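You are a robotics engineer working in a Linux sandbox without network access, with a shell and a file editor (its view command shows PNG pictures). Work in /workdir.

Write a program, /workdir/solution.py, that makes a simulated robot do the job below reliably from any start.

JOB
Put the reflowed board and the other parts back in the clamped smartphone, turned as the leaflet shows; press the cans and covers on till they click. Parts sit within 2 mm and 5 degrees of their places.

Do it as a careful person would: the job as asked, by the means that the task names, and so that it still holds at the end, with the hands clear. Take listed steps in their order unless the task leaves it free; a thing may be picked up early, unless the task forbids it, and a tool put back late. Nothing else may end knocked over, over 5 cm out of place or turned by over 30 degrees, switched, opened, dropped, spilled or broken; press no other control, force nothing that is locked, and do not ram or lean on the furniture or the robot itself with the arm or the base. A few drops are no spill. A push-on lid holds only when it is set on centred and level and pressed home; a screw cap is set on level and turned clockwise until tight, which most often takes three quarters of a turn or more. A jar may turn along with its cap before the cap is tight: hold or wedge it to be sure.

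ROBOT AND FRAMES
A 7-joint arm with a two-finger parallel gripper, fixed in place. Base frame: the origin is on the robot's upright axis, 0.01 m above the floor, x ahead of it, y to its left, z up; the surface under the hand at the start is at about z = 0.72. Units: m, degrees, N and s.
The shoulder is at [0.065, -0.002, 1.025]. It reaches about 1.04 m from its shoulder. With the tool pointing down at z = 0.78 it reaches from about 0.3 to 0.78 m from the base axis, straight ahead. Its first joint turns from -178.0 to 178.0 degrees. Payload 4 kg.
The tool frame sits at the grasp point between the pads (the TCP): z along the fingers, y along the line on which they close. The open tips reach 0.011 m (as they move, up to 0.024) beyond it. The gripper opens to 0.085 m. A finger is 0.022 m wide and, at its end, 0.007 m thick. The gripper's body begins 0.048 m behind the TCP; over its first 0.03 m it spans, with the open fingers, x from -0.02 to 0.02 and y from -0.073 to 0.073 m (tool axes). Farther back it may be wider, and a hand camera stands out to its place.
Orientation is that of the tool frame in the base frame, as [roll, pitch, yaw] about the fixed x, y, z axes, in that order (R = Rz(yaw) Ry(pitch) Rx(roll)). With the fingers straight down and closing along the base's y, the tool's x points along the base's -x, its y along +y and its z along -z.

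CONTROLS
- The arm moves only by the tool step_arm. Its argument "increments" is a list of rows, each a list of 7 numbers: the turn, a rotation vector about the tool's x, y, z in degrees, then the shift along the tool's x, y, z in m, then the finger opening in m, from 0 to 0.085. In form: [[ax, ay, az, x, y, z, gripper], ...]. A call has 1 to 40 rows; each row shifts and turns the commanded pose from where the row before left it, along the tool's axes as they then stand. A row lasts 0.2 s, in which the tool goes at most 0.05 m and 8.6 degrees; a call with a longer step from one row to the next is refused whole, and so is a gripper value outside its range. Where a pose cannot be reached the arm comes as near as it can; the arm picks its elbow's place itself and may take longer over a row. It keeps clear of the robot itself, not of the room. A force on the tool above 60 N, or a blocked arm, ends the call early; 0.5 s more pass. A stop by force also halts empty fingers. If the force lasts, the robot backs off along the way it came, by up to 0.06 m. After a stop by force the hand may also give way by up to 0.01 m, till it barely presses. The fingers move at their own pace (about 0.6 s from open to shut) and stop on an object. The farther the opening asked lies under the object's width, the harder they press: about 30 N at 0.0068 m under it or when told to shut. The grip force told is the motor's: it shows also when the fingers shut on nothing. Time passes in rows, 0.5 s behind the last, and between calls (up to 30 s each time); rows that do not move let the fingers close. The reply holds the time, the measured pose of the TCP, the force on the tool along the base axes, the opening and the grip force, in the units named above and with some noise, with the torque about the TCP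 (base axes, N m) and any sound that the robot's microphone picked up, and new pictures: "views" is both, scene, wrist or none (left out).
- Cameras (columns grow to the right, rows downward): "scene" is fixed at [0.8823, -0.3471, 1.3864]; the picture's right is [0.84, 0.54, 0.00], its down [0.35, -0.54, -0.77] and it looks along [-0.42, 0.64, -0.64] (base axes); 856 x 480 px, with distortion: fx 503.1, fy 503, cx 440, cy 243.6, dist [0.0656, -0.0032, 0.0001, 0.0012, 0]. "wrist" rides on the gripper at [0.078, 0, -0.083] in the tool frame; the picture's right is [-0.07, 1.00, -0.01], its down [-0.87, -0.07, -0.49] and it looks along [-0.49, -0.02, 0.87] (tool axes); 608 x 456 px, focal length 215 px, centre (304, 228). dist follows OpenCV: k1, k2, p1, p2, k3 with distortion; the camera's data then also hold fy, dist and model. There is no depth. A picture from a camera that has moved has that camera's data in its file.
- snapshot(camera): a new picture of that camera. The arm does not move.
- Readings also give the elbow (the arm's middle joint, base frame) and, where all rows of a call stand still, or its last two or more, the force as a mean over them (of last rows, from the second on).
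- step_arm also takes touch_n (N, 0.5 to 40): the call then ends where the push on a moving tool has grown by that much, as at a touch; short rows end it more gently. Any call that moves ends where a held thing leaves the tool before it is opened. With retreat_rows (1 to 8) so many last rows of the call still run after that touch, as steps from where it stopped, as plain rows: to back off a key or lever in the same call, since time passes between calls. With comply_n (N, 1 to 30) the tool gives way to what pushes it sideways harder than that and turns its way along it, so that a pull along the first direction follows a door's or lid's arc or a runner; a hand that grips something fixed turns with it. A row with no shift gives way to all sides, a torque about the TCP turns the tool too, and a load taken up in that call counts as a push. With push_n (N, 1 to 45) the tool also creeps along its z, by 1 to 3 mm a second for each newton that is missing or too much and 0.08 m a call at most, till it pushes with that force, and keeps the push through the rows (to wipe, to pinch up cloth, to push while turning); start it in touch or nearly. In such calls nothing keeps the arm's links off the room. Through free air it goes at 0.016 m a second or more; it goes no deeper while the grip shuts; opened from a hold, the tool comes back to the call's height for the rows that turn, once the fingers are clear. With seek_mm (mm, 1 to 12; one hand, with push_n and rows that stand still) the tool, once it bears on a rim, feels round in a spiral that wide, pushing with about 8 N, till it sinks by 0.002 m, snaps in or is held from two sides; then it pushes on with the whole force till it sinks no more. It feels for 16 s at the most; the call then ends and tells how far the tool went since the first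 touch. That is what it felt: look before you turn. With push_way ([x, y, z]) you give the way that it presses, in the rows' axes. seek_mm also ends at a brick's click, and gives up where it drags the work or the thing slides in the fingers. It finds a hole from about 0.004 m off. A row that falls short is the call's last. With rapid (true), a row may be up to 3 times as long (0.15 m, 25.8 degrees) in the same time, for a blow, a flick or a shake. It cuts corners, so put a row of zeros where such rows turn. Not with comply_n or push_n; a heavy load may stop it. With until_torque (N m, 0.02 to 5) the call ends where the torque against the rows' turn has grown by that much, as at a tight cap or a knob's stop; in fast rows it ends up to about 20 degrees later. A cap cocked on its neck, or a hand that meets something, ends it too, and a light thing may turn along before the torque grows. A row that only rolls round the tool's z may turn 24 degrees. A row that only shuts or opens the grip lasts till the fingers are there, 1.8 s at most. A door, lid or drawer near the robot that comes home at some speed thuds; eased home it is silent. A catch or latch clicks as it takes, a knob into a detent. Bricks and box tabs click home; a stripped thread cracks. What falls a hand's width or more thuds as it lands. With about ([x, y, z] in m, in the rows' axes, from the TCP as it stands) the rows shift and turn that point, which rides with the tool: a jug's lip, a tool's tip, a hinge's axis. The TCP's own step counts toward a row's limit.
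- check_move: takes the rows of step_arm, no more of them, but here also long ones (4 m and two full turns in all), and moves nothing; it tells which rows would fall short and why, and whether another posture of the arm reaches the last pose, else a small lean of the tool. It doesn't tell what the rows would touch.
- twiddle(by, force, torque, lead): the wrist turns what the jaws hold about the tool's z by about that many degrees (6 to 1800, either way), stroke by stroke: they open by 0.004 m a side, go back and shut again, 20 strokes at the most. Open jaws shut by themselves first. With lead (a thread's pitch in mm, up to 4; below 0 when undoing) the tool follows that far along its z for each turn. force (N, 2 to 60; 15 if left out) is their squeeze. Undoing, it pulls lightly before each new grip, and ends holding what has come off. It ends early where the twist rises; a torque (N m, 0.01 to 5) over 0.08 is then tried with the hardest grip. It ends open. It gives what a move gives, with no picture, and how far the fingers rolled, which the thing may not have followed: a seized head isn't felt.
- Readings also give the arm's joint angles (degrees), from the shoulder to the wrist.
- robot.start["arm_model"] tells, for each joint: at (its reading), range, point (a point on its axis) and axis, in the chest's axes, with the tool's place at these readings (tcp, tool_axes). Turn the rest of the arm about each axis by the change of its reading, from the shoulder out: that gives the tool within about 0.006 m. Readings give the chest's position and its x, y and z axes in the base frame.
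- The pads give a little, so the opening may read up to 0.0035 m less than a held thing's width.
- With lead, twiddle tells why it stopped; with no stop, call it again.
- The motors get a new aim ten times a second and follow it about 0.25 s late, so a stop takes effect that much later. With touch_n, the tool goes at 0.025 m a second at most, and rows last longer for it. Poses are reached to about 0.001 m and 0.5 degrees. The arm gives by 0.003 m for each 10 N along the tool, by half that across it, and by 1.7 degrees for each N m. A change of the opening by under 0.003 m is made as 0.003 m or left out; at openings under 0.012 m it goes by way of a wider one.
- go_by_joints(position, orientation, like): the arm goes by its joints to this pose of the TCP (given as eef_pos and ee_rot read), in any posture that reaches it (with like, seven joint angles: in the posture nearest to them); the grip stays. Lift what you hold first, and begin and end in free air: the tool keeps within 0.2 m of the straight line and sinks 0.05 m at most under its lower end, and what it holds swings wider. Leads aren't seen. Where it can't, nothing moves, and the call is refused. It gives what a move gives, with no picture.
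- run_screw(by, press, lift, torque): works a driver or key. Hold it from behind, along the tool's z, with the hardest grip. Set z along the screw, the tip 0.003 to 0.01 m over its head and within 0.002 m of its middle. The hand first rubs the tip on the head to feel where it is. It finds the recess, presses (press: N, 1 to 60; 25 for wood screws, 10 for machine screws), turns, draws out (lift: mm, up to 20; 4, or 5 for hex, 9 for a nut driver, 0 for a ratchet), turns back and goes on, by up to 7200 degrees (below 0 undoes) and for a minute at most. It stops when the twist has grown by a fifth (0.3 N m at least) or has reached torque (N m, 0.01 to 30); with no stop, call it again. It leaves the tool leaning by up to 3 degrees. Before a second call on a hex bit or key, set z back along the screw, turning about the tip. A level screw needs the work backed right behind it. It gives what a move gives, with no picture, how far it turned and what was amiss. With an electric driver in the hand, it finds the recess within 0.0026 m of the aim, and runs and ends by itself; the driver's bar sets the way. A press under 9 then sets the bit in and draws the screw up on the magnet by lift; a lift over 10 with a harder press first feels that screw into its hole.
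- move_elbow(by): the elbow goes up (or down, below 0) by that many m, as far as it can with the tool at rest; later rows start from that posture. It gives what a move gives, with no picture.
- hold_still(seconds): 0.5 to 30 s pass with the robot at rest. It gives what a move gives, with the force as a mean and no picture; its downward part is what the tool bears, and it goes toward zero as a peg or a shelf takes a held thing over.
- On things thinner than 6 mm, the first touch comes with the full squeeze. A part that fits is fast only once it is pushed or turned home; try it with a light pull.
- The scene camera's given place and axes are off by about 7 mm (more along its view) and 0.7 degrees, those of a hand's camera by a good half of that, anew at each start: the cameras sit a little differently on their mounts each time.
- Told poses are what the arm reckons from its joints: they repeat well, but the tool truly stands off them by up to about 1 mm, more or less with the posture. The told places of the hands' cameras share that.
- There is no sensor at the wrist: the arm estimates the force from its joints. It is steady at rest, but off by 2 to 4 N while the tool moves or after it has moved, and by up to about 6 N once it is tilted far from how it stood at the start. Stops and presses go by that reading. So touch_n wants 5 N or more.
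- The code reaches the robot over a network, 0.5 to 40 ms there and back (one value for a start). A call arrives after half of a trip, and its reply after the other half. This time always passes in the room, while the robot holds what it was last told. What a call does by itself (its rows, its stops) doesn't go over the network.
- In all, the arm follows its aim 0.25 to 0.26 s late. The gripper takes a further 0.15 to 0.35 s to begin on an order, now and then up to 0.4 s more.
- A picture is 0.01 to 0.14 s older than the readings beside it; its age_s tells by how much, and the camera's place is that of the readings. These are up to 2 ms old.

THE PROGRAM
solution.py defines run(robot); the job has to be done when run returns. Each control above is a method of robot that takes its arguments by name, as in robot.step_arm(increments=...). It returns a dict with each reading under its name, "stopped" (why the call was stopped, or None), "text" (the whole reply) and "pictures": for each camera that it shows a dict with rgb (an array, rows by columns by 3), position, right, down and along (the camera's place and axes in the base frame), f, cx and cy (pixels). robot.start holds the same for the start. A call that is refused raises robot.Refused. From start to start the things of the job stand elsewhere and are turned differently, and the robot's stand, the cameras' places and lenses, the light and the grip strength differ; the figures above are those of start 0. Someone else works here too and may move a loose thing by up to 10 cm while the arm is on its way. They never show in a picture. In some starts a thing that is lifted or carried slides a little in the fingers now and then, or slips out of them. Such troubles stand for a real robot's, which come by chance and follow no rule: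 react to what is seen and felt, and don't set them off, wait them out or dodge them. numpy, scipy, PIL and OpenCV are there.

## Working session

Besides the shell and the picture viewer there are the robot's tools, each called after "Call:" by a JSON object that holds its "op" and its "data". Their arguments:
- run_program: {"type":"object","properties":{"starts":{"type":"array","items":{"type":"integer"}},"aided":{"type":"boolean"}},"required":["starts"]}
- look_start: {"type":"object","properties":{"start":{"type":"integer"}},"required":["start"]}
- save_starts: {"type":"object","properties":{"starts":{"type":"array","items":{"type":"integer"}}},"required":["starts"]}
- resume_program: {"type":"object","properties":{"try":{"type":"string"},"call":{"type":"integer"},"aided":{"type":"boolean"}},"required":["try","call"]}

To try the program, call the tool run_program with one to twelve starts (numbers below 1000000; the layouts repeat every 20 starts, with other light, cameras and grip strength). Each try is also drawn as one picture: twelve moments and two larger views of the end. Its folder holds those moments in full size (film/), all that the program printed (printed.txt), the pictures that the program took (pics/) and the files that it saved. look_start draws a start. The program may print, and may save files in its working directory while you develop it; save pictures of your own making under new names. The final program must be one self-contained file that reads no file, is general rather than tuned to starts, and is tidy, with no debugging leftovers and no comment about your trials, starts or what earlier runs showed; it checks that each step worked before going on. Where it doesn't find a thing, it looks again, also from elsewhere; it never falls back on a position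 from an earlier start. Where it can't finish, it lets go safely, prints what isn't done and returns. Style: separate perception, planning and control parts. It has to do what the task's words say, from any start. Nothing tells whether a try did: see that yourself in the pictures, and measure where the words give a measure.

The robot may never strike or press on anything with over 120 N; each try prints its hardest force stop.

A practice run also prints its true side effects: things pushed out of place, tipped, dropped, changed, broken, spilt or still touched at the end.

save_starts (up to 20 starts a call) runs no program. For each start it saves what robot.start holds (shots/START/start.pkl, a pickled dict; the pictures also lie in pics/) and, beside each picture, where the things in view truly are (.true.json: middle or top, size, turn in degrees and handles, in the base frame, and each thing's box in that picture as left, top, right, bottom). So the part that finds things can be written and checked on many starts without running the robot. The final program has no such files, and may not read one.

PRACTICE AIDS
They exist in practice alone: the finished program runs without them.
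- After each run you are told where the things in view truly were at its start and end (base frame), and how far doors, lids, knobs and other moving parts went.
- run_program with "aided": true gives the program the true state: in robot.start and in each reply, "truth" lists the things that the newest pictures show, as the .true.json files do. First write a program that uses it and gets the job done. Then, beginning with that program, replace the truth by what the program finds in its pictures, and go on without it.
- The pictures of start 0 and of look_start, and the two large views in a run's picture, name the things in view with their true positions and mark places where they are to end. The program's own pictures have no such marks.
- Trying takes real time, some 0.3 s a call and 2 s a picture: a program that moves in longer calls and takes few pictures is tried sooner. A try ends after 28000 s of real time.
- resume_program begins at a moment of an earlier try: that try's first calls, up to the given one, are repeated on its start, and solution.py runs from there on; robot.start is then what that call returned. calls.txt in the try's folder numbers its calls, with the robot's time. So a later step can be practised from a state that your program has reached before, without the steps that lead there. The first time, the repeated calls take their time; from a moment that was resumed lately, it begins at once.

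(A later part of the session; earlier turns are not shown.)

```bash
cd /workdir && cat src/15_parts.py src/40_arm.py
```

```text
# =============================================================================================
# Shapes: the phone, its parts and the fingers, at nominal size
#
# The phone's frame has y toward the camera end and z = 0 on top of the chassis. A part's frame
# lies in the middle of its foot, turned as the leaflet shows it in the phone.
# =============================================================================================

POCKET_DEPTH = 1.9
PLAY = 0.5
STAND, MAT, BENCH = -16.0, -23.5, -29.0       # heights of the stands on the mats, the mats and the bench
BENCH_TOP = (-480, -212), (480, 160)           # where loose things may lie
CAP_X, CAP_WIDTH, CAP_TOP = 13.9, 17.5, 2.1   # the card tray's outer cap
FINGER_WIDTH = 22.0


@dataclass(eq=False)
class Part:
    name: str
    kind: str          # "pocket", "can", "cover", "tray" or "back": how it is fitted
    seat: tuple        # its place in the phone's frame
    size: tuple        # length, width and height of the block that the fingers take
    symmetry: int      # how many turns of it are alike
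    prisms: list
    hollow: float = 0.0  # how far it sinks over a narrow stand

    def pattern(self):
        return Pattern(self.prisms, self.symmetry)

    def patterns(self):
        """How it looks on each face on which it may land after a fall."""
        length, width, height = map(float, self.size)
        rolls = [(180, self.symmetry)] * (max(length, width) < 40) + [(90, 1)] * (height > 0.35 * min(length, width))
        lying = [(Body(self.prisms, turn(*angle * (X if length >= width else Y))), alike) for angle, alike in rolls]
        return [self.pattern] + [Pattern(self.prisms, alike, pose(-body.foot) @ body.pose) for body, alike in lying]

    def seat_in(self, phone):
        return phone.pose @ pose(phone.scale * np.array(self.seat))

    def height_on(self, level, phone):
        """The height of its foot when it lies on that level."""
        return phone.pose[2, 3] + phone.scale * (level - self.hollow * (level == STAND))

    @property
    def thin(self):
        """Whether it is too low for upright fingers to take it off a flat surface."""
        return self.size[2] <= 3

    def off_seat(self, body, phone):
        """The body's pose relative to the part's seat."""
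        return min(self.like_poses(inv(self.seat_in(phone)) @ body.pose), key=lambda T: abs(yaw_of(T)))

    def like_poses(self, T):
        return [T @ turn(z=360 * i / self.symmetry) for i in range(self.symmetry)]


def label(centre, size, height, paint):
    return box(centre, size, (height, height + 0.02), paint)


def spot(centre, diameter, height, paint):
    return disc(centre, diameter, (height, height + 0.02), paint)


def block(name, place, size, paint, symmetry, *details):
    return Part(name, "pocket", (*place, -POCKET_DEPTH), size, symmetry,
                [box((0, 0), size[:2], (0, size[2]), paint), *details])


def camera(name, place, width, height, paint):
    return block(name, place, (width, width, height), paint, 4,
                 disc((0, 0), 0.76 * width, (height, height + 0.75), "black"),
                 spot((0, 0), 0.4 * width, height + 0.75, "lens"))


def fence(centre, size):
    return [box(centre, size, (2.2, 3.3), "silver"),
            box(centre, np.subtract(size, 2), (2.2, 3.3), "green", side="unknown", hollow=True)]


def can(name, place, fence_size):
    size = (*np.add(fence_size, 1.7), 1.8)
    holes = [spot(np.multiply(fence_size, corner) / 4, 0.8, 1.8, "black") for corner in itertools.product((-1, 1), (-1, 1))]
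    return Part(name, "can", (*place, 0.4), size, 2, [box((0, 0), size[:2], (0, 1.8), "silver"), *holes], 1.3)


def cover(name, place, size, patch, paint):
    lips = [box((0, side * (size[1] - 1) / 2), (size[0], 1), (0, 2.2), "black") for side in (-1, 1)]
    return Part(name, "cover", (*place, 0.0), (*size, 3.0), 2,
                [box((0, 0), size, (2.2, 3), "black"), *lips, label((0, 0), patch, 3, paint)], 2.2)


def back_cover():
    prisms = [box((0, 0), (66, 140), (0, 6.5), "blue", radius=7), box((-22.5, 46.1), (15.7, 41), (6.5, 7.9), "black", radius=4)]
    for y, diameter in ((59, 11.2), (44.5, 9.1), (31.5, 7.4)):
        prisms += [spot((-22.5, y), diameter, 7.9, "white"), spot((-22.5, y), 0.64 * diameter, 7.92, "lens")]
    return Part("back cover", "back", (0, 0, -1.5), (66, 140, 6.5), 1, prisms)


PARTS = [  # by the leaflet's steps; within a step, in the order that leaves the fingers most room
    Part("reflowed main board", "pocket", (8.5, 38.5, -POCKET_DEPTH), (42, 35, 2.2), 1,
         [box((0, 0), (42, 35), (1, 2.2), "green"), *fence((6.5, 1), (22, 24)), *fence((-13, 7), (11, 14)),
          box((-13, -11), (11.3, 4.1), (2.2, 2.9), "white", side="unknown")]),
    can("small shield can", (-4.5, 45.5), (11, 14)),
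    can("large shield can", (15, 39.5), (22, 24)),
    camera("wide camera", (-22.5, 44.5), 10.5, 4.7, "yellow"),
    camera("macro camera", (-22.5, 31.5), 8.5, 4.3, "copper"),
    camera("main camera", (-22.5, 59), 13, 5.3, "silver"),
    camera("selfie camera", (0, 62.8), 7, 3.3, "black"),
    block("earpiece", (17, 62.8), (13, 6.5, 3.7), "silver", 2, label((0, 0), (9, 3), 3.7, "black")),
    Part("port board", "pocket", (-10, -57.5, -POCKET_DEPTH), (21, 16, 1.2), 1,
         [box((0, 0), (21, 16), (0, 1.2), "green", side="blue"), label((0, 0), (21, 16), 1.2, "blue"),
          box((0, -4.3), (8.7, 7), (1.2, 3.7), "silver")]),
    block("audio jack", (-26, -58.5), (7, 14, 4.1), "black", 1, box((0, -5), (7.1, 4.1), (0, 4.2), "white")),
    Part("coin motor", "pocket", (7.2, -57.5, -POCKET_DEPTH), (9, 9, 3.6), 24,
         [disc((0, 0), 9, (0, 3.6), "silver"), spot((0, 0), 6.4, 3.6, "navy")]),
    block("loudspeaker", (21.8, -57.5), (15.5, 16, 4.3), "black", 1, label((0, -3), (12.3, 8.2), 4.3, "silver")),
    block("phone battery", (0, -13.8), (56, 64, 4.5), "black", 1, label((0, 28.1), (56, 7.8), 4.5, "orange")),
    cover("lower cover", (-4.4, -57.5), (34, 19.5), (22.2, 5.2), "silver"),
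    cover("board cover", (8.5, 38.5), (45, 38), (30, 22), "orange"),
    Part("card tray", "tray", (20.2, 36.1, -4.1), (26, 15, 1.3), 1,
         [box((0, 0), (26, 15), (0, 1.3), "silver"), box((CAP_X, 0), (1.8, CAP_WIDTH), (-0.5, CAP_TOP), "blue"),
          label((-0.5, 0), (7, 6), 1.3, "yellow")]),
    back_cover(),
]


def chassis():
    floor = 0.25 - POCKET_DEPTH
    prisms = [box((0, 0), (66, 140), (-7, -1.5), "unknown", radius=7), box((0, 0), (63, 137), (-3, 0), "black", radius=5)]
    for part in PARTS:
        if part.kind == "pocket":
            prisms.append(box(part.seat[:2], np.add(part.size[:2], PLAY), (floor, 0), "white", hollow=True))
    return [*prisms, label((-10, -13.8), (12, 64), floor, "orange")]


def clamps():
    return [prism for end in (-1, 1)
            for prism in (box((0, end * 79), (39, 17), (-20, -2), "red"), spot((0, end * 80.5), 8, -2, "white"))]


def fixture():
    """The base plate, its two bolted tabs and the clamps."""
    return [box((0, 0), (100, 190), (BENCH, -21), "unknown"),
            *(box((side * 61, 0), (22, 24), (BENCH, -22), "unknown") for side in (-1, 1)), *clamps()]


def tip_length(gap):
    """How far the fingertips reach beyond the tool point."""
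    return float(np.interp(gap, (0, 6, 18, 27, 36, 45, 54, 60, 66, 72, 78, 85),
                           (23.8, 24.3, 24.0, 23.6, 22.9, 21.6, 20.0, 18.7, 17.3, 15.5, 13.6, 10.8)))


def fingers(tool, gap):
    """A generous hull of the fingers, for telling what they hide."""
    tip, prisms = tip_length(gap), []
    for side in (-1, 1):
        prisms.append(box((0, side * (gap / 2 + 3.6)), (23.5, 8), (tip - 38, tip + 0.5), "hidden"))
        prisms.append(box((0, side * (gap / 2 + 7)), (20, 13), (tip - 38, tip - 3), "hidden"))
        prisms.append(box((0, side * (gap / 2 + 24)), (36, 50), (-60, tip - 33), "hidden"))
    return Body([*prisms, box((0, 0), (60, 150), (-80, -40), "hidden")], tool)


# =============================================================================================
# Control: the arm
# =============================================================================================

class Trouble(Exception):
    """A step did not work out."""


class Hopeless(Trouble):
    """A step did not work out, and another try would do no better."""


class Kinematics:
    """The arm's joints, for the posture with the elbow straight up."""

    def __init__(self, start):
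        model = start["arm_model"]
        chest = pose(1000 * np.array(start["chest position"]), np.array(start["chest axes"]).T)
        self.zero = np.array(model["at"])
        self.low, self.high = np.array(model["range"]).T
        self.points = apply(chest, 1000 * np.array(model["point"]))
        self.axes = unit(np.array(model["axis"]) @ chest[:3, :3].T)
        tool_axes = Rotation.from_matrix(np.array(model["tool_axes"]).T).as_matrix()
        self.tool = chest @ pose(1000 * np.array(model["tcp"]), tool_axes)
        self.shoulder = np.append(self.points[0, :2], self.points[1, 2])
        self.upper_arm = norm(self.points[3] - self.points[1])
        self.forearm = norm(self.points[5] - self.points[3])
        self.hand = norm(self.tool[:3, 3] - self.points[5])

    def forward(self, joints):
        """The tool's pose and its Jacobian."""
        T, points, axes = np.eye(4), [], []
        for point, axis, angle in zip(self.points, self.axes, joints - self.zero):
            points.append(apply(T, point))
            axes.append(T[:3, :3] @ axis)
            R = rot(axis * angle)
            T = T @ pose(point - R @ point, R)
        T = T @ self.tool
        return T, np.vstack([np.radians(np.cross(axes, T[:3, 3] - np.array(points))).T, np.array(axes).T])

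    def outward(self, position):
        return bearing(position[:2] - self.shoulder[:2])

    def twist(self, T):
        """How far the camera's side of the hand is turned from outward."""
        return wrap(bearing(T[:3, 1]) + 90 - self.outward(T[:3, 3]))

    def slack(self, T):
        """How much farther the wrist could still go from the shoulder."""
        return self.upper_arm + self.forearm - norm(apply(T, -self.hand * Z) - self.shoulder)

    def solve(self, T):
        """Joint angles for a tool pose, or None if it is out of reach. The elbow tips aside only if it has to."""
        if self.slack(T) < 3:
            return None
        wrist = apply(T, -self.hand * Z) - self.shoulder
        a, b, c = self.upper_arm, self.forearm, norm(wrist)
        bend = np.degrees(np.arccos(np.clip((c * c - a * a - b * b) / (2 * a * b), -1, 1)))
        lift = np.degrees(np.arccos(wrist[2] / c) - np.arccos(np.clip((a * a + c * c - b * b) / (2 * a * c), -1, 1)))
        out = bearing(wrist)
        local = rot(-Y * (lift + bend)) @ rot(-Z * out) @ T[:3, 2]
        joints = np.array([out, lift, 0, bend, -bearing(local), np.degrees(np.arccos(np.clip(local[2], -1, 1))),
                           wrap(bearing(T[:3, 1]) + 90 - out)])
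        free = [0, 1, 3, 4, 5, 6]
        for joints[2] in (0, 25, -25, 45, -45):
            for _ in range(20):
                reached, jacobian = self.forward(joints)
                error = np.append(T[:3, 3] - reached[:3, 3], rotvec(T @ inv(reached)))
                if norm(error) < 0.01:
                    break
                step = np.linalg.lstsq(jacobian[:, free], error, rcond=None)[0]
                joints[free] = wrap(joints[free] + step * min(1.0, 20 / np.abs(step).max()))
            if norm(error) < 0.01 and np.all((joints > self.low + 4) & (joints < self.high - 4)):
                return joints
        return None

    def reaches(self, *poses):
        return all(self.slack(T) > 5 and self.solve(T) is not None for T in poses)

    def leaned(self, T, slack=5.0):
        """The pose, leaned outward as far as it takes to reach it."""
        axis = rot(Z * self.outward(T[:3, 3])) @ -Y
        for angle in range(40):
            leaned = pose(T[:3, 3], rot(angle * axis) @ T[:3, :3])
            if self.slack(leaned) > slack:
                break
        return leaned


class Arm:
    """Moves the tool and keeps track of the pose that it is commanded to."""

    def __init__(self, robot):
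        self.robot = robot
        self.kinematics = Kinematics(robot.start)
        self.clicks = 0       # how many catches were heard to take, less those heard to come open
        self.lost_at = None   # the tool's pose when a thing last left the fingers
        self._read(robot.start)
        self.opening = min(85.0, self.gap)
        self.aim = self.tool

    def _read(self, reply):
        self.reply = reply
        self.tool = pose(1000 * np.array(reply["eef_pos"]),
                         Rotation.from_euler("xyz", reply["ee_rot"], degrees=True).as_matrix())
        self.joints = np.array(reply["joint angles"])
        self.force = np.array(reply["force"])
        self.gap = 1000 * reply["finger_gap"]
        self.squeeze = reply["grasp_force"]
        self.stopped = reply["stopped"]
        heard = " ".join(line for line in reply["text"].splitlines() if line.startswith("heard"))
        self.clicks += ("snap" in heard or "click" in heard) - ("pop" in heard)
        hook(self)  #DBG

    def _call(self, control, **arguments):
        """One call of the robot. Only a stop because a thing has left the fingers is no trouble."""
        try:
            self._read(control(**arguments))
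        except self.robot.Refused as refusal:
            self.aim = self.tool
            raise Trouble(f"the robot refused a move ({refusal})") from refusal
        if self.stopped:
            self.aim = self.tool
            if "left the tool" not in self.reply["text"]:
                raise Trouble(f"the arm was stopped ({self.stopped})")
            self.lost_at = self.tool

    def _follow(self, waypoints, **options):
        """One call through the waypoints, in the robot's own resolution so that the aim stays known."""
        rows = []
        for waypoint in waypoints:
            step = inv(self.aim) @ waypoint
            angles, offset = np.round(rotvec(step), 2), np.round(step[:3, 3], 1)
            self.aim = self.aim @ pose(offset, rot(angles))
            rows.append([float(v) for v in (*angles, *(offset / 1000), round(self.opening, 1) / 1000)])
        self._call(self.robot.step_arm, increments=rows, **options)

    def line(self, target, pace=20.0):
        """Move straight; pace is the length of a row."""
        for _ in range(3):
            step = inv(self.aim) @ target
            count = int(np.clip(np.ceil(max(norm(step[:3, 3]) / pace, norm(rotvec(step)) / 5) - 0.1), 1, 40))
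            self._follow([between(self.aim, target, (i + 1) / count) for i in range(count)])
            if not self.stopped:
                return

    def swing(self, target, splits=2):
        """Move by the joints through free air, in legs short enough for the tool to keep its height."""
        joints = self.kinematics.solve(target)
        if joints is None:
            raise Trouble("a pose is out of reach")
        middle = self.kinematics.forward((self.joints + joints) / 2)[0]
        sag = (self.tool[2, 3] + target[2, 3]) / 2 - middle[2, 3]
        if splits and 4 < sag < 60 and self.kinematics.solve(shift(z=sag) @ middle) is not None:
            self.swing(shift(z=sag) @ middle, splits - 1)
            return self.swing(target, splits - 1)
        for _ in range(3):
            self._call(self.robot.go_by_joints, position=(target[:3, 3] / 1000).tolist(), like=joints.tolist(),
                       orientation=Rotation.from_matrix(target[:3, :3]).as_euler("xyz", degrees=True).tolist())
            if not self.stopped and norm(target[:3, 3] - self.tool[:3, 3]) < 2:
                self.aim = target
                return
        self.aim = self.tool
        raise Trouble("the arm did not get to a pose")

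    def grip(self, opening):
        before, self.opening = self.opening, float(np.clip(opening, 0, 85))
        if self.opening != before:
            self.line(self.aim)

    def ease_shut(self, opening):
        """Close in the smallest steps that the fingers make, so that they jolt nothing."""
        for gap in np.arange(opening, self.opening - 3, 3.1)[::-1]:
            self.grip(gap)

    def holds(self, width):
        return -1.8 < self.gap - width < 2.5 and self.squeeze > 4

    def rest(self, lift=0.0):
        """Stay where the tool is, or just above, without pressing on anything."""
        self.line(pose(self.tool[:3, 3] + lift * Z, self.aim[:3, :3]))

    def lag(self, way):
        """How far the tool is held back from its aim."""
        return float((self.aim[:3, 3] - self.tool[:3, 3]) @ way)

    def creep(self, target, pace=1.5):
        """Go to the target in short steps; stop early, and return True, if the tool touches something."""
        origin, way = self.aim, target[:3, 3] - self.aim[:3, 3]
        count = max(1, round(norm(way) / pace))
        for i in range(count):
            self.line(between(origin, target, (i + 1) / count))
            if self.lag(unit(way)) > 1.7:
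                return True
        return False

    def push(self, way, force, reach=45.0, pace=2.5):
        """Push ever harder until something clicks or the force is reached; return whether it clicked."""
        clicks, idle = self.clicks, self.force
        for _ in range(int(reach / pace)):
            self.line(pose(pace * way) @ self.aim)
            if self.clicks > clicks or (idle - self.force) @ way > force:
                break
        return self.clicks > clicks

    def photograph(self, camera):
        """Wait until the arm is at rest and take a picture."""
        self._follow([self.aim], views=camera)
        return self.reply["pictures"][camera]
```

```bash
cd /workdir && cat src/28_identify.py src/22_search.py dev/fault1.py dev/dbg.py
```

```text
# =============================================================================================
# Perception: telling the parts apart
# =============================================================================================

def resemblance(view, body, others=()):
    """How well the colours in a view suit the body's paints, from 0 to 1, and how much better than the others or a mat."""
    outline = view.project(body.points)
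    step = (np.ptp(outline, axis=0).max() + 6) / 60
    pixels = outline.min(0) - 3 + step * np.dstack(np.meshgrid(range(60), range(60)))
    seen = view.sample(pixels)

    def compare(bodies):
        _, paints, owner = (a.reshape(60, 60) for a in cast(bodies, view.eye, view.rays(pixels.reshape(-1, 2))))
        expected = np.where(paints[..., None] <= HIDDEN, seen, COLOURS[paints])
        return paints * view.shows(pixels), owner, likeness(tones(seen), cv2.GaussianBlur(expected, (0, 0), 1.3 / step))

    paints, owner, match = compare([body, *others, *view.blockers])
    behind, _, match_behind = compare([*others, *view.blockers])
    mat = COLOURS[PAINT["teal"]] * seen.mean(2, keepdims=True) / COLOURS[PAINT["teal"]].mean()
    rival = np.maximum(match_behind * (behind > HIDDEN), likeness(tones(seen), mat) ** 2 * (paints != BLACK))
    rows = [(0.01, 0.0, 0.0)]
    for paint in set(paints[owner == 0]) - {UNKNOWN, PAINT["lens"]}:
        inner = cv2.erode(((paints == paint) & (owner == 0)).astype(np.uint8), np.ones((3, 3))) > 0
        if inner.any():
            rows.append((inner.sum() ** 0.5, match[inner].mean(), rival[inner].mean()))
    weights, scores, rivals = np.array(rows).T
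    return np.exp(np.average(np.log(scores + 0.01), weights=weights)), np.average(scores - rivals, weights=weights)


def shows_mark(view, body):
    """Whether a view shows the body's last detail, such as a lens or a vent hole, against what lies round it."""
    mark = body.prisms[-1]
    middle = np.append(mark.outline.mean(0), mark.high)
    spokes = np.insert((mark.outline + np.roll(mark.outline, 1, 0)) / 2, 2, mark.high, 1) - middle
    pixels = view.project(body.to_base([middle + 0.3 * spokes, middle + spokes + unit(spokes)]))
    paints = body.cast(view.eye, view.rays(pixels[1]))[1]
    around = (paints != UNKNOWN) & (paints != mark.paint)
    if not around.any():
        return False
    inside, outside = view.sample(pixels)
    expected = norm(COLOURS[mark.paint] - COLOURS[paints[around]].mean(0)) * min(1, np.ptp(spokes) / 4)
    return norm(inside.mean(0) - outside[around].mean(0)) > 0.42 * expected


def corners(part, body, margin=0.0):
    """The corners of the part's foot."""
    return body.to_base(np.insert(box((0, 0), np.add(part.size[:2], 2 * margin), (0, 0), "unknown").outline, 2, 0, 1))


def right_way_round(view, tray):
    """The tray turned so that its cap, a thin blue line in a picture, is at the bluer end."""
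    cap = np.dstack(np.meshgrid((CAP_X, CAP_X + 0.5), np.linspace(-8, 8, 12), CAP_TOP - 0.5))
    return max((tray, tray.moved(tray.pose @ turn(z=180))),
               key=lambda body: view.sample(view.project(body.to_base(cap))).mean((0, 1)) @ (0.5, -1.5, 1))


def judge(part, body, score, views, others):
    """Fit a part to the views, and rate how well its edges and colours suit them."""
    spread = np.array((0.8, 0.8, 0.7, 1, 1, 1 + 45 / part.pattern.radius)) * ((1, 1, 2, 4, 4, 1) if views[1:] else 1)
    fit = align(views, body, (2, 2, 3, 3, 3, 2) if part.kind == "back" else spread, others)
    if part.kind == "tray" and fit.body.upright:
        fit.body = right_way_round(views[0], fit.body)
    colour, novelty = resemblance(views[0], fit.body, others)
    if fit.support > 0.45 and colour > 0.25 and novelty > 0.15:
        fit.quality = fit.support * fit.count / (fit.count + 10) * (colour * score) ** 0.3
    if views[1:] and fit.body.upright:
        fit.quality *= 1.2 if not part.patterns[1:] or all(shows_mark(view, fit.body) for view in views) else 0.7
    fit.info = np.array((score, fit.support, fit.count, colour, novelty, fit.quality))  #DBG
    return fit


def best_fit(part, sightings, scale, more_views=(), others=()):
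    """The best fit to any of the sightings, or None if none is plausible."""
    fits = []
    for sighting in sorted((s for s in sightings if s.score > 0.1), key=lambda s: -s.score)[:10 + 14 * len(more_views)]:
        views = [sighting.view, *more_views]
        fits.append(judge(part, Body(part.prisms, sighting.pose, scale), sighting.score, views, others))
        flipped = Body(part.prisms, fits[-1].body.pose @ shift(z=scale * part.size[2]) @ turn(x=180), scale)
        if flipped.upright and shows_mark(sighting.view, flipped):   # some parts look much the same from below
            fits[-1].quality *= 0.8
            fits.append(judge(part, flipped, sighting.score, views, others))
    TRIED.extend((fit.quality, fit) for fit in fits)  #DBG
    return max((fit for fit in fits if fit.quality > 0.25), key=lambda fit: fit.quality, default=None)


def scan(view, part, patterns, phone, levels, taken):
    """Sightings of a part under the camera, on any of the levels and clear of the taken bodies."""
    sightings = []
    for pattern, level in itertools.product(patterns, levels):
        centre = np.append(apply(view.pose, 70 * Z)[:2], part.height_on(level, phone))
        hidden = [replace(phone, prisms=[prism]) for prism in fixture()[1:] + phone.prisms[:level < 0]]
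        sightings += sight(view, pattern, centre, 0.7 * (view.eye[2] - centre[2]), [phone.scale], 3, [*taken, *hidden])
    places = [apply(inv(phone.pose), sighting.pose[:3, 3])[:2] for sighting in sightings]
    return [sighting for sighting, place in zip(sightings, places) if np.all(place == np.clip(place, *BENCH_TOP))]


def identify(views, phone):
    """The bodies of the parts that the views show on their stands.

    Larger parts come first, so that their details are not taken for smaller ones.
    """
    found, taken = {}, [replace(phone, prisms=fixture())]
    for part in sorted(PARTS, key=lambda part: -part.size[0] * part.size[1]):
        level = (MAT + BENCH) / 2 if part.kind == "back" else STAND
        fit = best_fit(part, [s for view in views for s in scan(view, part, [part.pattern], phone, [level], taken)], phone.scale)
        if fit:
            found[part] = fit.body
            fit.body.info = fit.info  #DBG
            taken.append(fit.body)
    return found


# =============================================================================================
# Perception: searching a picture for a thing
# =============================================================================================

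def from_above(bodies, points):
    """Height and paint of what lies uppermost at each point."""
    origin = np.append(points[:, :2].mean(0), 1e6)
    rays = unit(points - origin)
    depth, paint, _ = cast(bodies, origin, rays)
    return origin[2] + depth * rays[:, 2], paint


def scattered(points, count):
    """Numbers of that many points which lie far apart."""
    chosen, distance = [], np.linalg.norm(points - points.mean(0), axis=1) + 1e3
    for _ in range(min(count, len(points))):
        chosen.append(distance.argmax())
        distance = np.minimum(distance, np.linalg.norm(points - points[chosen[-1]], axis=1))
    return chosen


class Pattern:
    """How a thing looks from above: some points in each of its paints, and some on its edges."""

    def __init__(self, prisms, symmetry, lie=np.eye(4)):
        self.lie, body = lie, [Body(prisms, lie)]
        self.radius = np.linalg.norm(body[0].points[:, :2], axis=1).max()
        self.step = float(np.clip(self.radius / 18, 0.6, 2.0))
        turns = int(np.ceil(2 * np.pi * self.radius / (2.5 * self.step) / symmetry))
        self.yaws = np.arange(turns) * 360 / symmetry / turns

        side = np.arange(-self.radius, self.radius, self.step / 3)
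        grid = np.dstack(np.meshgrid(side, side, 0)).reshape(-1, 3)
        heights, paints = from_above(body, grid)
        self.level = np.median(heights[paints != UNKNOWN])
        self.patches = {}
        for paint in set(paints) - {UNKNOWN}:
            depth = cv2.distanceTransform((paints == paint).reshape(len(side), -1).astype(np.uint8), cv2.DIST_L2, 3).ravel()
            if depth.max() > 3.5 and paint != PAINT["lens"]:
                inner = grid[depth > min(0.45 * depth.max(), 6)]
                self.patches[paint] = inner[scattered(inner, 16)]

        points, tangents = map(np.vstack, zip(*[prism.rim(self.step) for prism in prisms]))
        points, normals = apply(lie, points) * (1, 1, 0), np.cross(tangents @ lie[:3, :3].T, Z)
        paints = [from_above(body, points + way * normals)[1] for way in (-1.4 * self.step, -0.05, 0.05, 1.4 * self.step)]
        clean = np.flatnonzero((paints[0] == paints[1]) & (paints[1] != paints[2]) & (paints[2] == paints[3]))
        clean = clean[scattered(points[clean], 40)]
        self.points, self.facings = points[clean], np.degrees(np.arctan2(normals[clean, 1], normals[clean, 0]))
        self.ring = np.insert(disc((0, 0), 2 * self.radius + 8, (0, 0), "unknown").outline, 2, 0, 1)


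class Chart:
    """A view redrawn from straight above, true to scale at one height."""

    def __init__(self, view, centre, radius, step):
        self.side = step * np.arange(-int(radius / step), int(radius / step) + 1)
        pixels = view.project(centre + np.dstack(np.meshgrid(self.side, self.side, 0))).astype(np.float32)
        self.seen = cv2.erode(cv2.remap(view.clear, pixels / 4, None, cv2.INTER_NEAREST), np.ones((3, 3)))
        blur = max(0.1, 0.4 * step * view.focal[0] / max(view.eye[2] - centre[2], 50))
        image = cv2.remap(cv2.GaussianBlur(view.image, (0, 0), blur), pixels, None, cv2.INTER_LINEAR)
        sharpened = 1.7 * image - 0.7 * cv2.GaussianBlur(image, (0, 0), 2.5)  # colours bleed into small things
        self.tones = tones(np.stack([image, sharpened]))
        gx, gy = (cv2.Sobel(np.sqrt(np.maximum(image, 0) + 10), -1, *order, scale=1 / 8) for order in ((1, 0), (0, 1)))
        straight, slanted = (gx * gx - gy * gy).sum(2), (2 * gx * gy).sum(2)
        self.edges = []
        for angle in np.arange(8) * np.pi / 4:
            strength = np.sqrt(np.maximum(straight * float(np.cos(angle)) + slanted * float(np.sin(angle))
                                          - 0.5 * np.hypot(straight, slanted), 0))
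            self.edges.append(cv2.dilate(self.seen * strength / (strength + 0.4), np.ones((3, 3))))


@dataclass
class Sighting:
    score: float
    pose: np.ndarray
    view: View


def sight(view, pattern, centre, radius, scales, count=3, taken=()):
    """The likeliest poses of a thing whose foot is near the centre, and at its height.

    Places that lie in line with one of the taken bodies are left out.
    """
    top = np.add(centre, Z * pattern.level * np.mean(scales))
    border = int((pattern.radius + 4) * max(scales) / pattern.step) + 2
    chart = Chart(view, top, radius + (border + 1) * pattern.step, pattern.step)
    paints = {paint: chart.seen * likeness(chart.tones, COLOURS[paint]).max(0) for paint in pattern.patches}
    side = chart.side[border:-border]

    def mean_at(maps, points):
        total = np.zeros((len(side),) * 2, np.float32)
        for values, (column, row, _) in zip(maps, border + np.rint(points / pattern.step).astype(int)):
            total += values[row:row + len(side), column:column + len(side)]
        return total / len(points)

    best, yaws = np.zeros((2, len(side), len(side)), np.float32)
    for yaw, scale in itertools.product(pattern.yaws, scales):
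        R = scale * rot(-Z * yaw)
        score = mean_at([chart.edges[i] for i in np.rint((pattern.facings + yaw) / 22.5).astype(int) % 8], pattern.points @ R)
        colour = np.prod([mean_at(itertools.repeat(paints[paint]), points @ R) for paint, points in pattern.patches.items()], 0)
        score *= colour ** (1 / len(paints))
        if list(paints) == [BLACK]:  # unlike a shadow, a black thing ends on all sides
            score *= (1 - mean_at(itertools.repeat(paints[BLACK]), pattern.ring)) ** 3
        yaws[score > best] = yaw
        best = np.maximum(best, score)

    sightings, smooth = [], cv2.GaussianBlur(best, (0, 0), 0.8)
    for body in taken:
        rays = body.points - view.eye
        points = (view.eye + rays * (top[2] - view.eye[2]) / rays[:, 2:] - centre)[:, :2]
        hull = cv2.convexHull(np.rint((points - side[0]) / pattern.step).astype(np.int32))
        cv2.fillConvexPoly(smooth, hull, 0)
        cv2.polylines(smooth, [hull], True, 0, int(4 / pattern.step))
    for _ in range(count):
        column, row = cv2.minMaxLoc(smooth)[3]
        T = pose(np.add(centre, (side[column], side[row], 0)), rot(Z * yaws[row, column]))
        sightings.append(Sighting(float(best[row, column] * (smooth[row, column] > 0)), T @ pattern.lie, view))
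        cv2.circle(smooth, (column, row), border // 2, 0, -1)
    return sightings




# fault injection: let parts fall on their way
_rng = np.random.default_rng(5); _done = set(); _pick = []
def fault(job, part, grasp, target):
    global _rng
    if not _pick:
        _rng = np.random.default_rng(int(abs(job.phone.pose[0, 3] * 100))); _pick.extend(_rng.permutation(17)[:FAULTS])
        log('faults', [PARTS[i].name for i in sorted(_pick)])
    if part in _done or PARTS.index(part) not in _pick: return
    _done.add(part); arm = job.arm
    end = raised(job.phone, target @ grasp.hold, grasp.width); u = _rng.uniform(0, 1)
    J = arm.joints + u * (arm.kinematics.solve(end) - arm.joints); T = arm.kinematics.forward(J)[0]; T[2, 3] = max(end[2, 3], T[2, 3])
    arm.swing(T); w = arm.opening; arm.grip(w + 7); arm.grip(w); arm.lost_at = arm.tool
    log('FAULT', u, apply(inv(job.phone.pose), arm.tool[:3, 3]))
FAULTS = 6
def hides(cover, part): return False
import pickle, time
np.set_printoptions(suppress=True, precision=2, linewidth=220)
TRUTH = {}
TRIED = collections.deque(maxlen=50)
CALLS = [-1]
NP = [0]
_calls = open('calls_log.txt', 'a'); _log = open('log.txt', 'a')
def d6(T): return np.r_[T[:3,3],rotvec(T)].round(2)
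def fmt(a):
    if isinstance(a,np.ndarray): return '['+' '.join(f'{v:.2f}'.rstrip('0').rstrip('.') for v in (d6(a) if a.shape==(4,4) else a.ravel()))+']'
    return f'{a:.3g}' if isinstance(a,(float,np.floating)) and abs(a)<1 else f'{a:.3f}'.rstrip('0') if isinstance(a,(float,np.floating)) else str(a)
def log(*a): print(f'{CALLS[0]}/{NP[0]}',*map(fmt,a),file=_log,flush=True)
def hook(arm):
    o = arm.reply; CALLS[0] += 1
    for t in o.get('truth') or []: TRUTH[t['name']] = t
    known = ('time', 'eef_pos', 'ee_rot', 'force', 'wrist_torque', 'finger_gap', 'grasp_force', 'joint', 'elbow', 'chest', 'mean force', 'stops so far')
    extra = [l for l in o['text'].split('\n') if not l.startswith(known)]
    print(CALLS[0], o['time'], fmt(arm.tool[:3, 3]), 'err', fmt(arm.tool[:3, 3] - getattr(arm, 'aim', arm.tool)[:3, 3]), o['ee_rot'], 'F', o['force'], 'gap', round(arm.gap, 1), o['grasp_force'], ' | '.join(extra), file=_calls, flush=True)
    if any(extra): log('  !',*extra)
def keep(lookout):
    NP[0]+=1; o=dict(lookout.arm.reply); p=dict(o['pictures']['wrist']); p['rgb']=cv2.imencode('.png',p['rgb'])[1]; o['pictures']={'wrist':p}
    o.update(mount=lookout.mount,gain=lookout.gain,phone=lookout.phone and (lookout.phone.pose,lookout.phone.scale))
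    pickle.dump(o,open(f'{NP[0]:03d}.pkl','wb'))


def true_pose(name):
    t=TRUTH.get(name)
    return t and (np.append(1000*np.array(t['centre'][:2]),1000*t['foot_top_z'][0]),t['yaw'],t.get('tilt'))
def off_truth(part,body):
    t=true_pose(part.name)
    return t and np.r_[body.pose[:3,3]-t[0],wrap(yaw_of(body.pose)-t[1],360/part.symmetry),tilt_of(body.pose),t[2]].round(1)
PHONE=[]
def true_seat(part):
    t=true_pose(part.name); S=part.seat_in(PHONE[0])
    return t and np.r_[apply(inv(S),t[0]),wrap(t[1]-yaw_of(S),360/part.symmetry),t[2]].round(1)


def fault(job, part, grasp, target): pass
def misplace(job, part, T): return T
```

```bash
cd /workdir && ls; ls runs 2>/dev/null | tail -15; cat dev/st.py; cat dev/lib.py; cat tmp/g1.py
```

```text
__pycache__
calls_log.txt
dev
exp.sh
pics
runs
shots
solution.py
src
start0
tmp
025_start55
026_start43
026_start45
027_start26
027_start53
028_start20
028_start26
028_start39
028_start45
028_start55
028_start56
029_start56
029_start61
029_start64
029_start67
"""st.py RUN [name]: story of parts with several attempts"""
exec(open('/workdir/dev/lib.py').read())
import re
def nums(l): return [float(x) for x in re.findall(r'(?<![\w/.])-?\d+\.?\d*(?:e-?\d+)?(?![/\d])',l.split(' ',1)[1])]
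for d in sorted(glob.glob('runs/'+sys.argv[1]+'*')):
    B=collections.defaultdict(list)
    for b in re.split(r'(?m)^(?=\S+ =====)',open(d+'/log.txt').read())[1:]: B[[p.name for p in PARTS if p.name in b.split('\n')[0]][0]].append(b.strip().split('\n'))
    for name,A in B.items():
        if len(A)<2 or sys.argv[2:] and sys.argv[2] not in name: continue
        out=[]; last=None
        for L in A[1:]:
            S=[l for l in L if ' search ' in l]; good=[l for l in S if 'None None' not in l]; l=max(good,key=lambda l:nums(l)[5]) if good else S[0]; n=int(l.split()[0].split('/')[1]); o=ld(f'{d}/{n:03d}.pkl')
            t=[t for t in o.get('truth') or [] if t['name']==name]; w='?'
            if t: w='%d,%d,%d t%s'%(*apply(inv(o['phone'][0]),1000*np.append(t[0]['centre'][:2],t[0]['foot_top_z'][0]))/o['phone'][1],t[0].get('tilt'))
            v=nums(l); s=f'#{n} '+(f'@{w} ' if w!=last else '')+(f'{len(S)}x ' if len(S)>2 else ''); last=w
            if good: s+=f'q{v[5]:.1f} '+(f'see{v[10]:.0f} '+(f'err{np.hypot(v[6],v[7]):.0f} ' if np.hypot(v[6],v[7])>4 else '') if len(v)>10 else '')
            for l in L:
                k=l.split()[1]; v=nums(l)
                if k=='pinch': s+=f'pinch{v[0]:.0f}>{v[2]:.0f}(t{v[5]:.0f},d{v[6]:.1f}) '
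                if k=='grasp': s+=f'grasp(d{v[5]:.1f}) '
                if k=='touched': s+=f'tch{v[0]:.1f} '
                if k=='gripped' and abs(v[6])>.9: s+=f'gap{v[6]:.1f} '
                if k=='drag': s+=f'drag{v[0]:.0f} '
                if k=='TROUBLE': s+='!'+' '.join(l.split()[2:]).replace('something is in the way of the fingers','way').replace('the fingers did not get hold of it','nohold').replace('it slipped out of the fingers','slip')[:22]
            out.append(s.strip())
        print(d[-2:],name.upper(),'|'.join(out))
import glob, pickle, sys, time, os
_src=[f for f in sorted(glob.glob('/workdir/src/*.py'))]
for _f in _src: exec(compile(open(_f).read(),_f,'exec'))
np.set_printoptions(suppress=True, precision=2, linewidth=200)
def mont(ims, cols, scale=1.0):
    if scale!=1: ims=[cv2.resize(i,None,fx=scale,fy=scale,interpolation=cv2.INTER_AREA if scale<1 else cv2.INTER_CUBIC) for i in ims]
    h=max(i.shape[0] for i in ims); w=max(i.shape[1] for i in ims)
    out=np.zeros(((len(ims)+cols-1)//cols*h,cols*w,3),np.uint8)
    for k,i in enumerate(ims):
        if i.ndim==2: i=cv2.cvtColor(i,cv2.COLOR_GRAY2BGR)
        out[(k//cols)*h:(k//cols)*h+i.shape[0],(k%cols)*w:(k%cols)*w+i.shape[1]]=i
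    return out
def u8(im,g=0.7): return np.ascontiguousarray((255*(np.clip(im,0,255)/255.)**g).astype(np.uint8)[...,::-1])
def ld(f): return pickle.load(open(f,'rb'))
def toolof(o): return pose(1000*np.array(o['eef_pos']),Rotation.from_euler('xyz',o['ee_rot'],degrees=True).as_matrix())
def truths(d):
    T={}
    for f in sorted(glob.glob(d+'/*.pkl')):
        for t in ld(f).get('truth',[]): T[t['name']]=t
    return T
M11=pose((-1.27,-3.54,-4.27),rot((0.01,0.04,-0.26)))
M1=pose((3.41,1.8,-0.62),rot((-0.02,0.08,-0.22)))
BYNAME={p.name:p for p in PARTS}
def overlay(v,body,others=(),size=300,pad=6,g=0.7):
    e=Edges(v,body,others,3); P=v.project(body.to_base(np.vstack([q.rim(2)[0] for q in body.prisms])))
    P=np.clip(P,0,v.image.shape[1::-1]); c=(P.min(0)+P.max(0))/2; k=size/(np.ptp(P,axis=0).max()+2*pad)
    im=cv2.warpAffine(u8(v.image,g),np.array([[k,0,size/2-k*c[0]],[0,k,size/2-k*c[1]]]),(size,size),flags=cv2.INTER_CUBIC)
    if len(e.points):
        off,st=e.peaks(.8)
        for p,o,s in zip(e.pixels,off,st):
            cv2.circle(im,tuple(np.rint(((p-c)*k+size/2)*16).astype(int)),14,(0,255,0) if abs(o)<.7 and s>.2 else (0,0,255),-1,cv2.LINE_AA,4)
    return im
def scat(x,y,title,w=400,h=300):
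    im=np.full((h,w,3),255,np.uint8); x=np.array(x,float); y=np.array(y,float)
    lo=np.array([x.min(),y.min()]); hi=np.array([x.max(),y.max()]); m=(hi-lo)*.06+1e-6; lo-=m; hi+=m
    f=lambda a,b:(int((a-lo[0])/(hi[0]-lo[0])*w),int(h-(b-lo[1])/(hi[1]-lo[1])*h))
    for k in (0,1):
        st=[s for s in (.01,.02,.05,.1,.2,.5,1,2,5,10,20,50,100,200,500) if (hi[k]-lo[k])/s<11][0]
        for t in np.arange(np.ceil(lo[k]/st),hi[k]/st)*st:
            p,q=(f(t,lo[1]),f(t,hi[1])) if k==0 else (f(lo[0],t),f(hi[0],t))
            cv2.line(im,p,q,(150,)*3 if abs(t)<1e-9 else (225,)*3); cv2.putText(im,f'{t:.3g}',(p[0]+1,p[1]-2),0,.33,(0,0,0))
    for a,b in zip(x,y): cv2.circle(im,f(a,b),2,(200,0,0),-1)
    cv2.putText(im,title,(40,12),0,.42,(0,0,200)); cv2.rectangle(im,(0,0),(w-1,h-1),(0,0,0)); return im
import json
def shot_truth(s):
    t=json.load(open(glob.glob(f'shots/{s}/pics/*scene.true.json')[0])); return [v for v in t.values() if isinstance(v,list)][0]
TRIED=[]
def log(*a): pass
def vw(f):
    o=ld(f); p=o['pictures']['wrist']; p['rgb']=cv2.imdecode(p['rgb'],1)
    v=View(p,o['mount'],[fingers(toolof(o),o['finger_gap']*1000)],o['gain']); v.o=o; return v
exec(open('/workdir/dev/lib.py').read())
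run=sys.argv[1]; views=[vw(f) for f in sorted(glob.glob(f'runs/{run}/[0-9]*.pkl'))[8:16]]; PT,S=views[0].o['phone']
K=Kinematics(ld(f"shots/{int(run.split('start')[1])%20}/start.pkl")); L=Lookout(None); L.phone=Body(chassis(),PT,S); L.places=identify(views,L.phone)
rng=np.random.default_rng(1)
for p in PARTS:
    t0=time.time(); b=L.places[p]; g=choose(grasps(p,b,L.on_stand(p),L.phone,L.obstacles(p),K),L.phone,K,[])
    print(p.name[:9],*((g.hold[:2,3].round(),round(bearing(g.hold[:3,0])),'lean',round(180-tilt_of(g.hold)),round(g.depth,1),'drop',round(release_height(p,p.seat_in(L.phone)@g.hold,g.width,L.phone),1)) if g else ['none']),end=' | ')
    L.stands[p]=Body([box((0,0),np.add(p.size[:2],2),(MAT-STAND,p.hollow),'unknown')],b.pose,S)
    sb=b.moved(p.seat_in(L.phone)); T=pressing_pose(sb,L.phone,K,0); print((inv(sb.pose)@T)[:2,3].round(),round(overlap(fingertips(T,0),[L.phone]),1),end=' | ')
    for pat in p.patterns if p.kind!='back' else []:
        c=b.foot+.4*(PT[:3,3]-b.foot); c[2]=p.height_on(MAT,L.phone); L.places[p]=f=b.moved(pose(c,rot(Z*rng.uniform(0,360)))@pat.lie)
        g=choose(pinches(p,f,L.stands[p if p.thin and f.upright else PARTS[0]],L.phone,L.obstacles(p),K),L.phone,K,[],60)
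        print(g and f'{180-tilt_of(g.tool):.0f}>{180-tilt_of(g.goal):.0f} t{tilt_of(f.pose):.0f}>{tilt_of(g.goal@inv(g.hold)):.0f}',end='; ')
    print(round(time.time()-t0,1))
    L.places[p]=sb; L.note_fitted(p)
```

```bash
cd /workdir && export OMP_NUM_THREADS=1 && python dev/st.py 029 | cut -c1-900
```

```text
56 REFLOWED MAIN BOARD #21 @-137,35,-15 t0 q0.9 see0 grasp(d6.0)
56 MACRO CAMERA #53 @-39,28,-20 t180 q0.8 see178 drag7|#55 q0.8 see174 drag7|#59 q0.8 see178 drag8|#61 q0.8 see174 drag7|#65 q0.8 see178 drag7|#67 q0.8 see174 drag8|#71 q0.8 see179 drag8
56 MAIN CAMERA #76 @-27,58,-1 t14 q0.8 see13 drag-2
56 PORT BOARD #97 @-45,-64,-20 t0 q0.8 see3 pinch68>68(t3,d1.7) tch3.9 !way|#99 q0.8 see3 pinch68>68(t3,d1.8) tch3.5 !way|#101 q0.9 see3 pinch68>68(t3,d1.8) tch6.4 !way|#103 q0.9 see3 pinch68>68(t3,d1.8) tch5.8 !way|#105 q0.8 see4 pinch68>68(t4,d2.1) tch4.6 !way|#107 q0.8 see3 pinch68>68(t3,d1.9) tch6.5 !way|#109 q0.9 see4 pinch68>68(t4,d2.0) tch3.7 !way
56 AUDIO JACK #114 @-117,-56,-28 t34 q0.8 see16 pinch25>25(t16,d5.8) tch1.3 gap-3.0 !nohold|#116 @-113,-56,-28 t0 q0.9 see10 pinch25>25(t10,d4.7) tch4.1 !way|#118 q0.9 see9 pinch55>55(t9,d4.9) tch4.4 gap-2.1 !nohold|#120 q0.9 see11 pinch25>25(t11,d4.9) tch4.5 !way|#122 q0.9 see11 pinch55>55(t11,d5.1) tch3.7 gap-2.4 !nohold|#124 q0.9 see10 pinch40>40(t10,d5.0) tch4.3 gap-2.3 !nohold|#126 q0.9 see10 pinch25>25(t10,d5.3) tch4.3 gap-2.5 !nohold
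56 PHONE BATTERY #143 @121,84,-29 t15 q0.7 see15 pinch25>25(t15,d15.1) tch1.5 gap-2.0 !nohold|#145 @119,84,-29 t15 q0.7 see17 pinch25>25(t17,d16.0) tch-1.2 gap-1.8 !nohold|#147 @120,85,-29 t15 q0.7 see17 pinch25>25(t17,d16.6) tch0.3 gap-1.6 !nohold|#149 q0.7 see15 pinch68>68(t15,d13.9) tch-0.5 gap-2.0 !nohold|#151 @119,84,-29 t15 q0.7 see16 pinch25>25(t16,d16.2) tch2.7 gap-2.6 !nohold|#153 @119,85,-29 t15 q0.8 see17 pinch68>68(t17,d7.5) tch4.5 gap-2.4 !nohold|#155 q0.7 see13 pinch25>25(t13,d13.3) tch1.1 gap-2.5 !nohold
56 BACK COVER #178 @353,18,-29 t3 q1.0 see4 drag-0|#180 @351,11,-29 t3 q0.9 see4 grasp(d3.5) tch0.5 tch3.4
61 REFLOWED MAIN BOARD #21 @-107,38,-29 t0 q0.9 see1 pinch40>40(t1,d2.5) tch-0.8 tch1.8|#23 @-186,35,-15 t0 q0.8 see1 grasp(d5.9)
61 WIDE CAMERA #49 @-156,8,-24 t0 q0.8 see5 grasp(d4.6) tch0.5
61 MACRO CAMERA #59 @-165,13,-24 t0 q0.8 see3 drag-0|#61 @-159,10,-24 t0 q0.7 see1 grasp(d4.2) tch0.5
61 PORT BOARD #89 @-151,-128,-24 t180 q0.7 see175 pinch55>37(t92,d5.2) tch-0.8 tch3.8|#91 @150,56,-26 t144 26x q0.4 see177 err93 drag3|#151 @150,56,-26 t146 21x q0.4 see178 drag10|#187 @151,56,-26 t149 20x q0.4 see175 pinch68>37(t73,d5.2) tch6.0 !way|#225 @151,56,-26 t150 q0.4 see180 drag6|#229 @152,57,-26 t150 15x q0.5 see173 drag3|#257 @152,57,-26 t151 21x q0.4 see177 drag-1
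61 AUDIO JACK #302 @-60,-49,-29 t0 q0.9 see3 grasp(d4.0) tch0.6
61 COIN MOTOR #312 @-227,-64,-24 t0 q1.0 see3 grasp(d3.5) tch0.5
64 SMALL SHIELD CAN #27 @-169,59,-24 t0 q1.1 see1 pinch55>55(t1,d1.8) tch-0.8 !the robot refused a mo|#29 @-169,61,-24 t0 q1.1 see3 pinch55>55(t3,d2.0) tch-0.1 !the robot refused a mo|#31 @-167,61,-24 t0 q1.1 see3 pinch55>55(t3,d2.1) tch-1.0 !the robot refused a mo|#33 @-169,61,-24 t0 q1.1 see1 pinch55>55(t1,d1.8) tch-0.2 !the robot refused a mo|#35 q1.1 see0 pinch55>55(t0,d1.7) tch-0.4 !the robot refused a mo|#37 @-168,63,-29 t30 q0.8 see22 pinch25>25(t22,d5.0) tch-0.7 gap-3.2 !nohold|#39 @-167,64,-29 t24 q0.9 see23 pinch25>25(t23,d5.0) tch0.4 gap-2.4 !nohold
64 LARGE SHIELD CAN #47 @15,39,1 t0 q1.1 see1
64 WIDE CAMERA #56 @-156,4,-24 t0 q0.8 see1 drag-1|#58 q0.8 see1 drag0|#60 q0.8 see0 drag0|#62 @-155,4,-24 t0 q0.9 see3 pinch25>25(t3,d4.0) tch-0.9 tch3.6|#64 @203,4,-11 t0 25x !it is nowhere to be se
64 MAIN CAMERA #123 @-117,-15,-29 t0 q0.9 see3 grasp(d4.9) tch3.9 !way|#127 q0.9 see4 grasp(d4.9) tch-0.3
64 AUDIO JACK #211 @-325,-85,-24 t180 q0.3 see93 err212 pinch25>4(t64,d7.5) tch1.6 gap-2.2 !nohold|#215 @? 29x q0.4 see90 err269 drag1|#275 27x q0.4 see2 err270 drag4|#331 21x q0.4 see91 err265 pinch68>3(t20,d6.6) gap-1.9 !nohold|#367 q0.3 see90 err265 drag3|#373 19x q0.5 see90 err265 pinch25>8(t57,d4.5) tch12.4 !way|#407 q0.4 see92 err265 pinch68>5(t19,d4.7) tch5.8 !way
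64 PHONE BATTERY #424 @140,8,-29 t5 q0.9 see6 grasp(d4.2) tch1.5 !slip|#428 @139,12,-29 t5 q0.9 see6 grasp(d4.2) tch1.9
64 BOARD COVER #446 @112,-20,-29 t0 q0.9 see0 pinch25>25(t0,d3.0) tch0.1|#448 @191,-94,-18 t0 q0.9 see0 grasp(d6.8)
64 CARD TRAY #460 @174,-169,-16 t0 q1.0 see2 grasp(d7.2)
64 BACK COVER #471 @0,0,0 t8 q1.0 see9 grasp(d5.5) tch6.3 !it is not to be seen o|#478 @-1,1,0 t7 q1.0 see7 grasp(d5.5) tch7.1 !it is not to be seen o|#485 q0.9 see6 grasp(d5.5) tch6.3 !it is not to be seen o|#492 @0,1,0 t7 q1.0 see8 grasp(d5.5) tch6.8 !it is not to be seen o|#499 @11,-1,-4 t11 q1.0 see12 grasp(d5.5) tch6.5 !it is not to be seen o|#506 @2,-10,-1 t11 q1.0 see12 grasp(d5.5) tch6.2 drag1 !it is not to be seen o|#515 @1,1,-1 t11 q1.0 see11 grasp(d5.5) tch7.0 !it is not to be seen o
67 MAIN CAMERA #55 @-98,-3,-24 t0 q0.9 see3 grasp(d5.5) tch-0.1
67 EARPIECE #71 @-149,4,-24 t90 q0.8 see87 pinch25>4(t116,d7.1) tch-0.6 tch6.2|#85 @166,77,-11 t90 19x q0.5 see170 err179 pinch68>7(t96,d4.2) tch-0.3 gap-2.6 !nohold|#121 6x q0.5 see174 err180 pinch68>16(t96,d2.2) tch-0.2 gap5.6 !nohold|#131 17x q0.5 see91 err214 pinch68>3(t20,d6.8) tch1.4 gap-2.7 !nohold|#167 19x q0.4 see176 err180 pinch68>16(t92,d2.6) tch-0.4 gap3.0 !nohold|#199 @? 6x q0.4 see89 err287 pinch25>15(t139,d2.7) tch-0.1 gap-3.0 !nohold|#207 25x !it is nowhere to be se
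67 AUDIO JACK #280 @-165,-93,-24 t180 26x q0.3 see102 err176 !it is nowhere to be se
67 LOUDSPEAKER #327 @-68,-64,-28 t0 q0.9 see1 grasp(d4.4) tch-0.7
67 PHONE BATTERY #337 @? q0.9 see17 pinch25>25(t17,d17.4) gap-1.7 !nohold|#339 q0.9 see17 pinch25>25(t17,d17.1) tch0.9 gap-2.6 !nohold|#341 q0.9 see15 pinch25>25(t15,d15.8) tch1.7 gap-2.1 !nohold|#343 q0.9 see17 pinch25>25(t17,d17.5) gap-1.8 !nohold|#345 q0.9 see17 pinch68>68(t17,d16.4) tch-0.1 gap-2.4 !nohold|#347 q0.9 see16 pinch68>68(t16,d6.2) gap-2.4 !nohold|#349 q0.9 see16 pinch25>25(t16,d16.4) tch1.6 gap-2.2 !nohold
67 CARD TRAY #370 @87,-53,-29 t1 q0.9 see2 pinch55>55(t2,d1.7) tch4.2 !way|#372 q0.8 see1 drag-1|#374 @74,-73,-29 t1 q0.8 see1 pinch55>55(t1,d1.5) tch-1.1|#376 @142,-92,-16 t0 q1.0 see4 grasp(d7.3)
```

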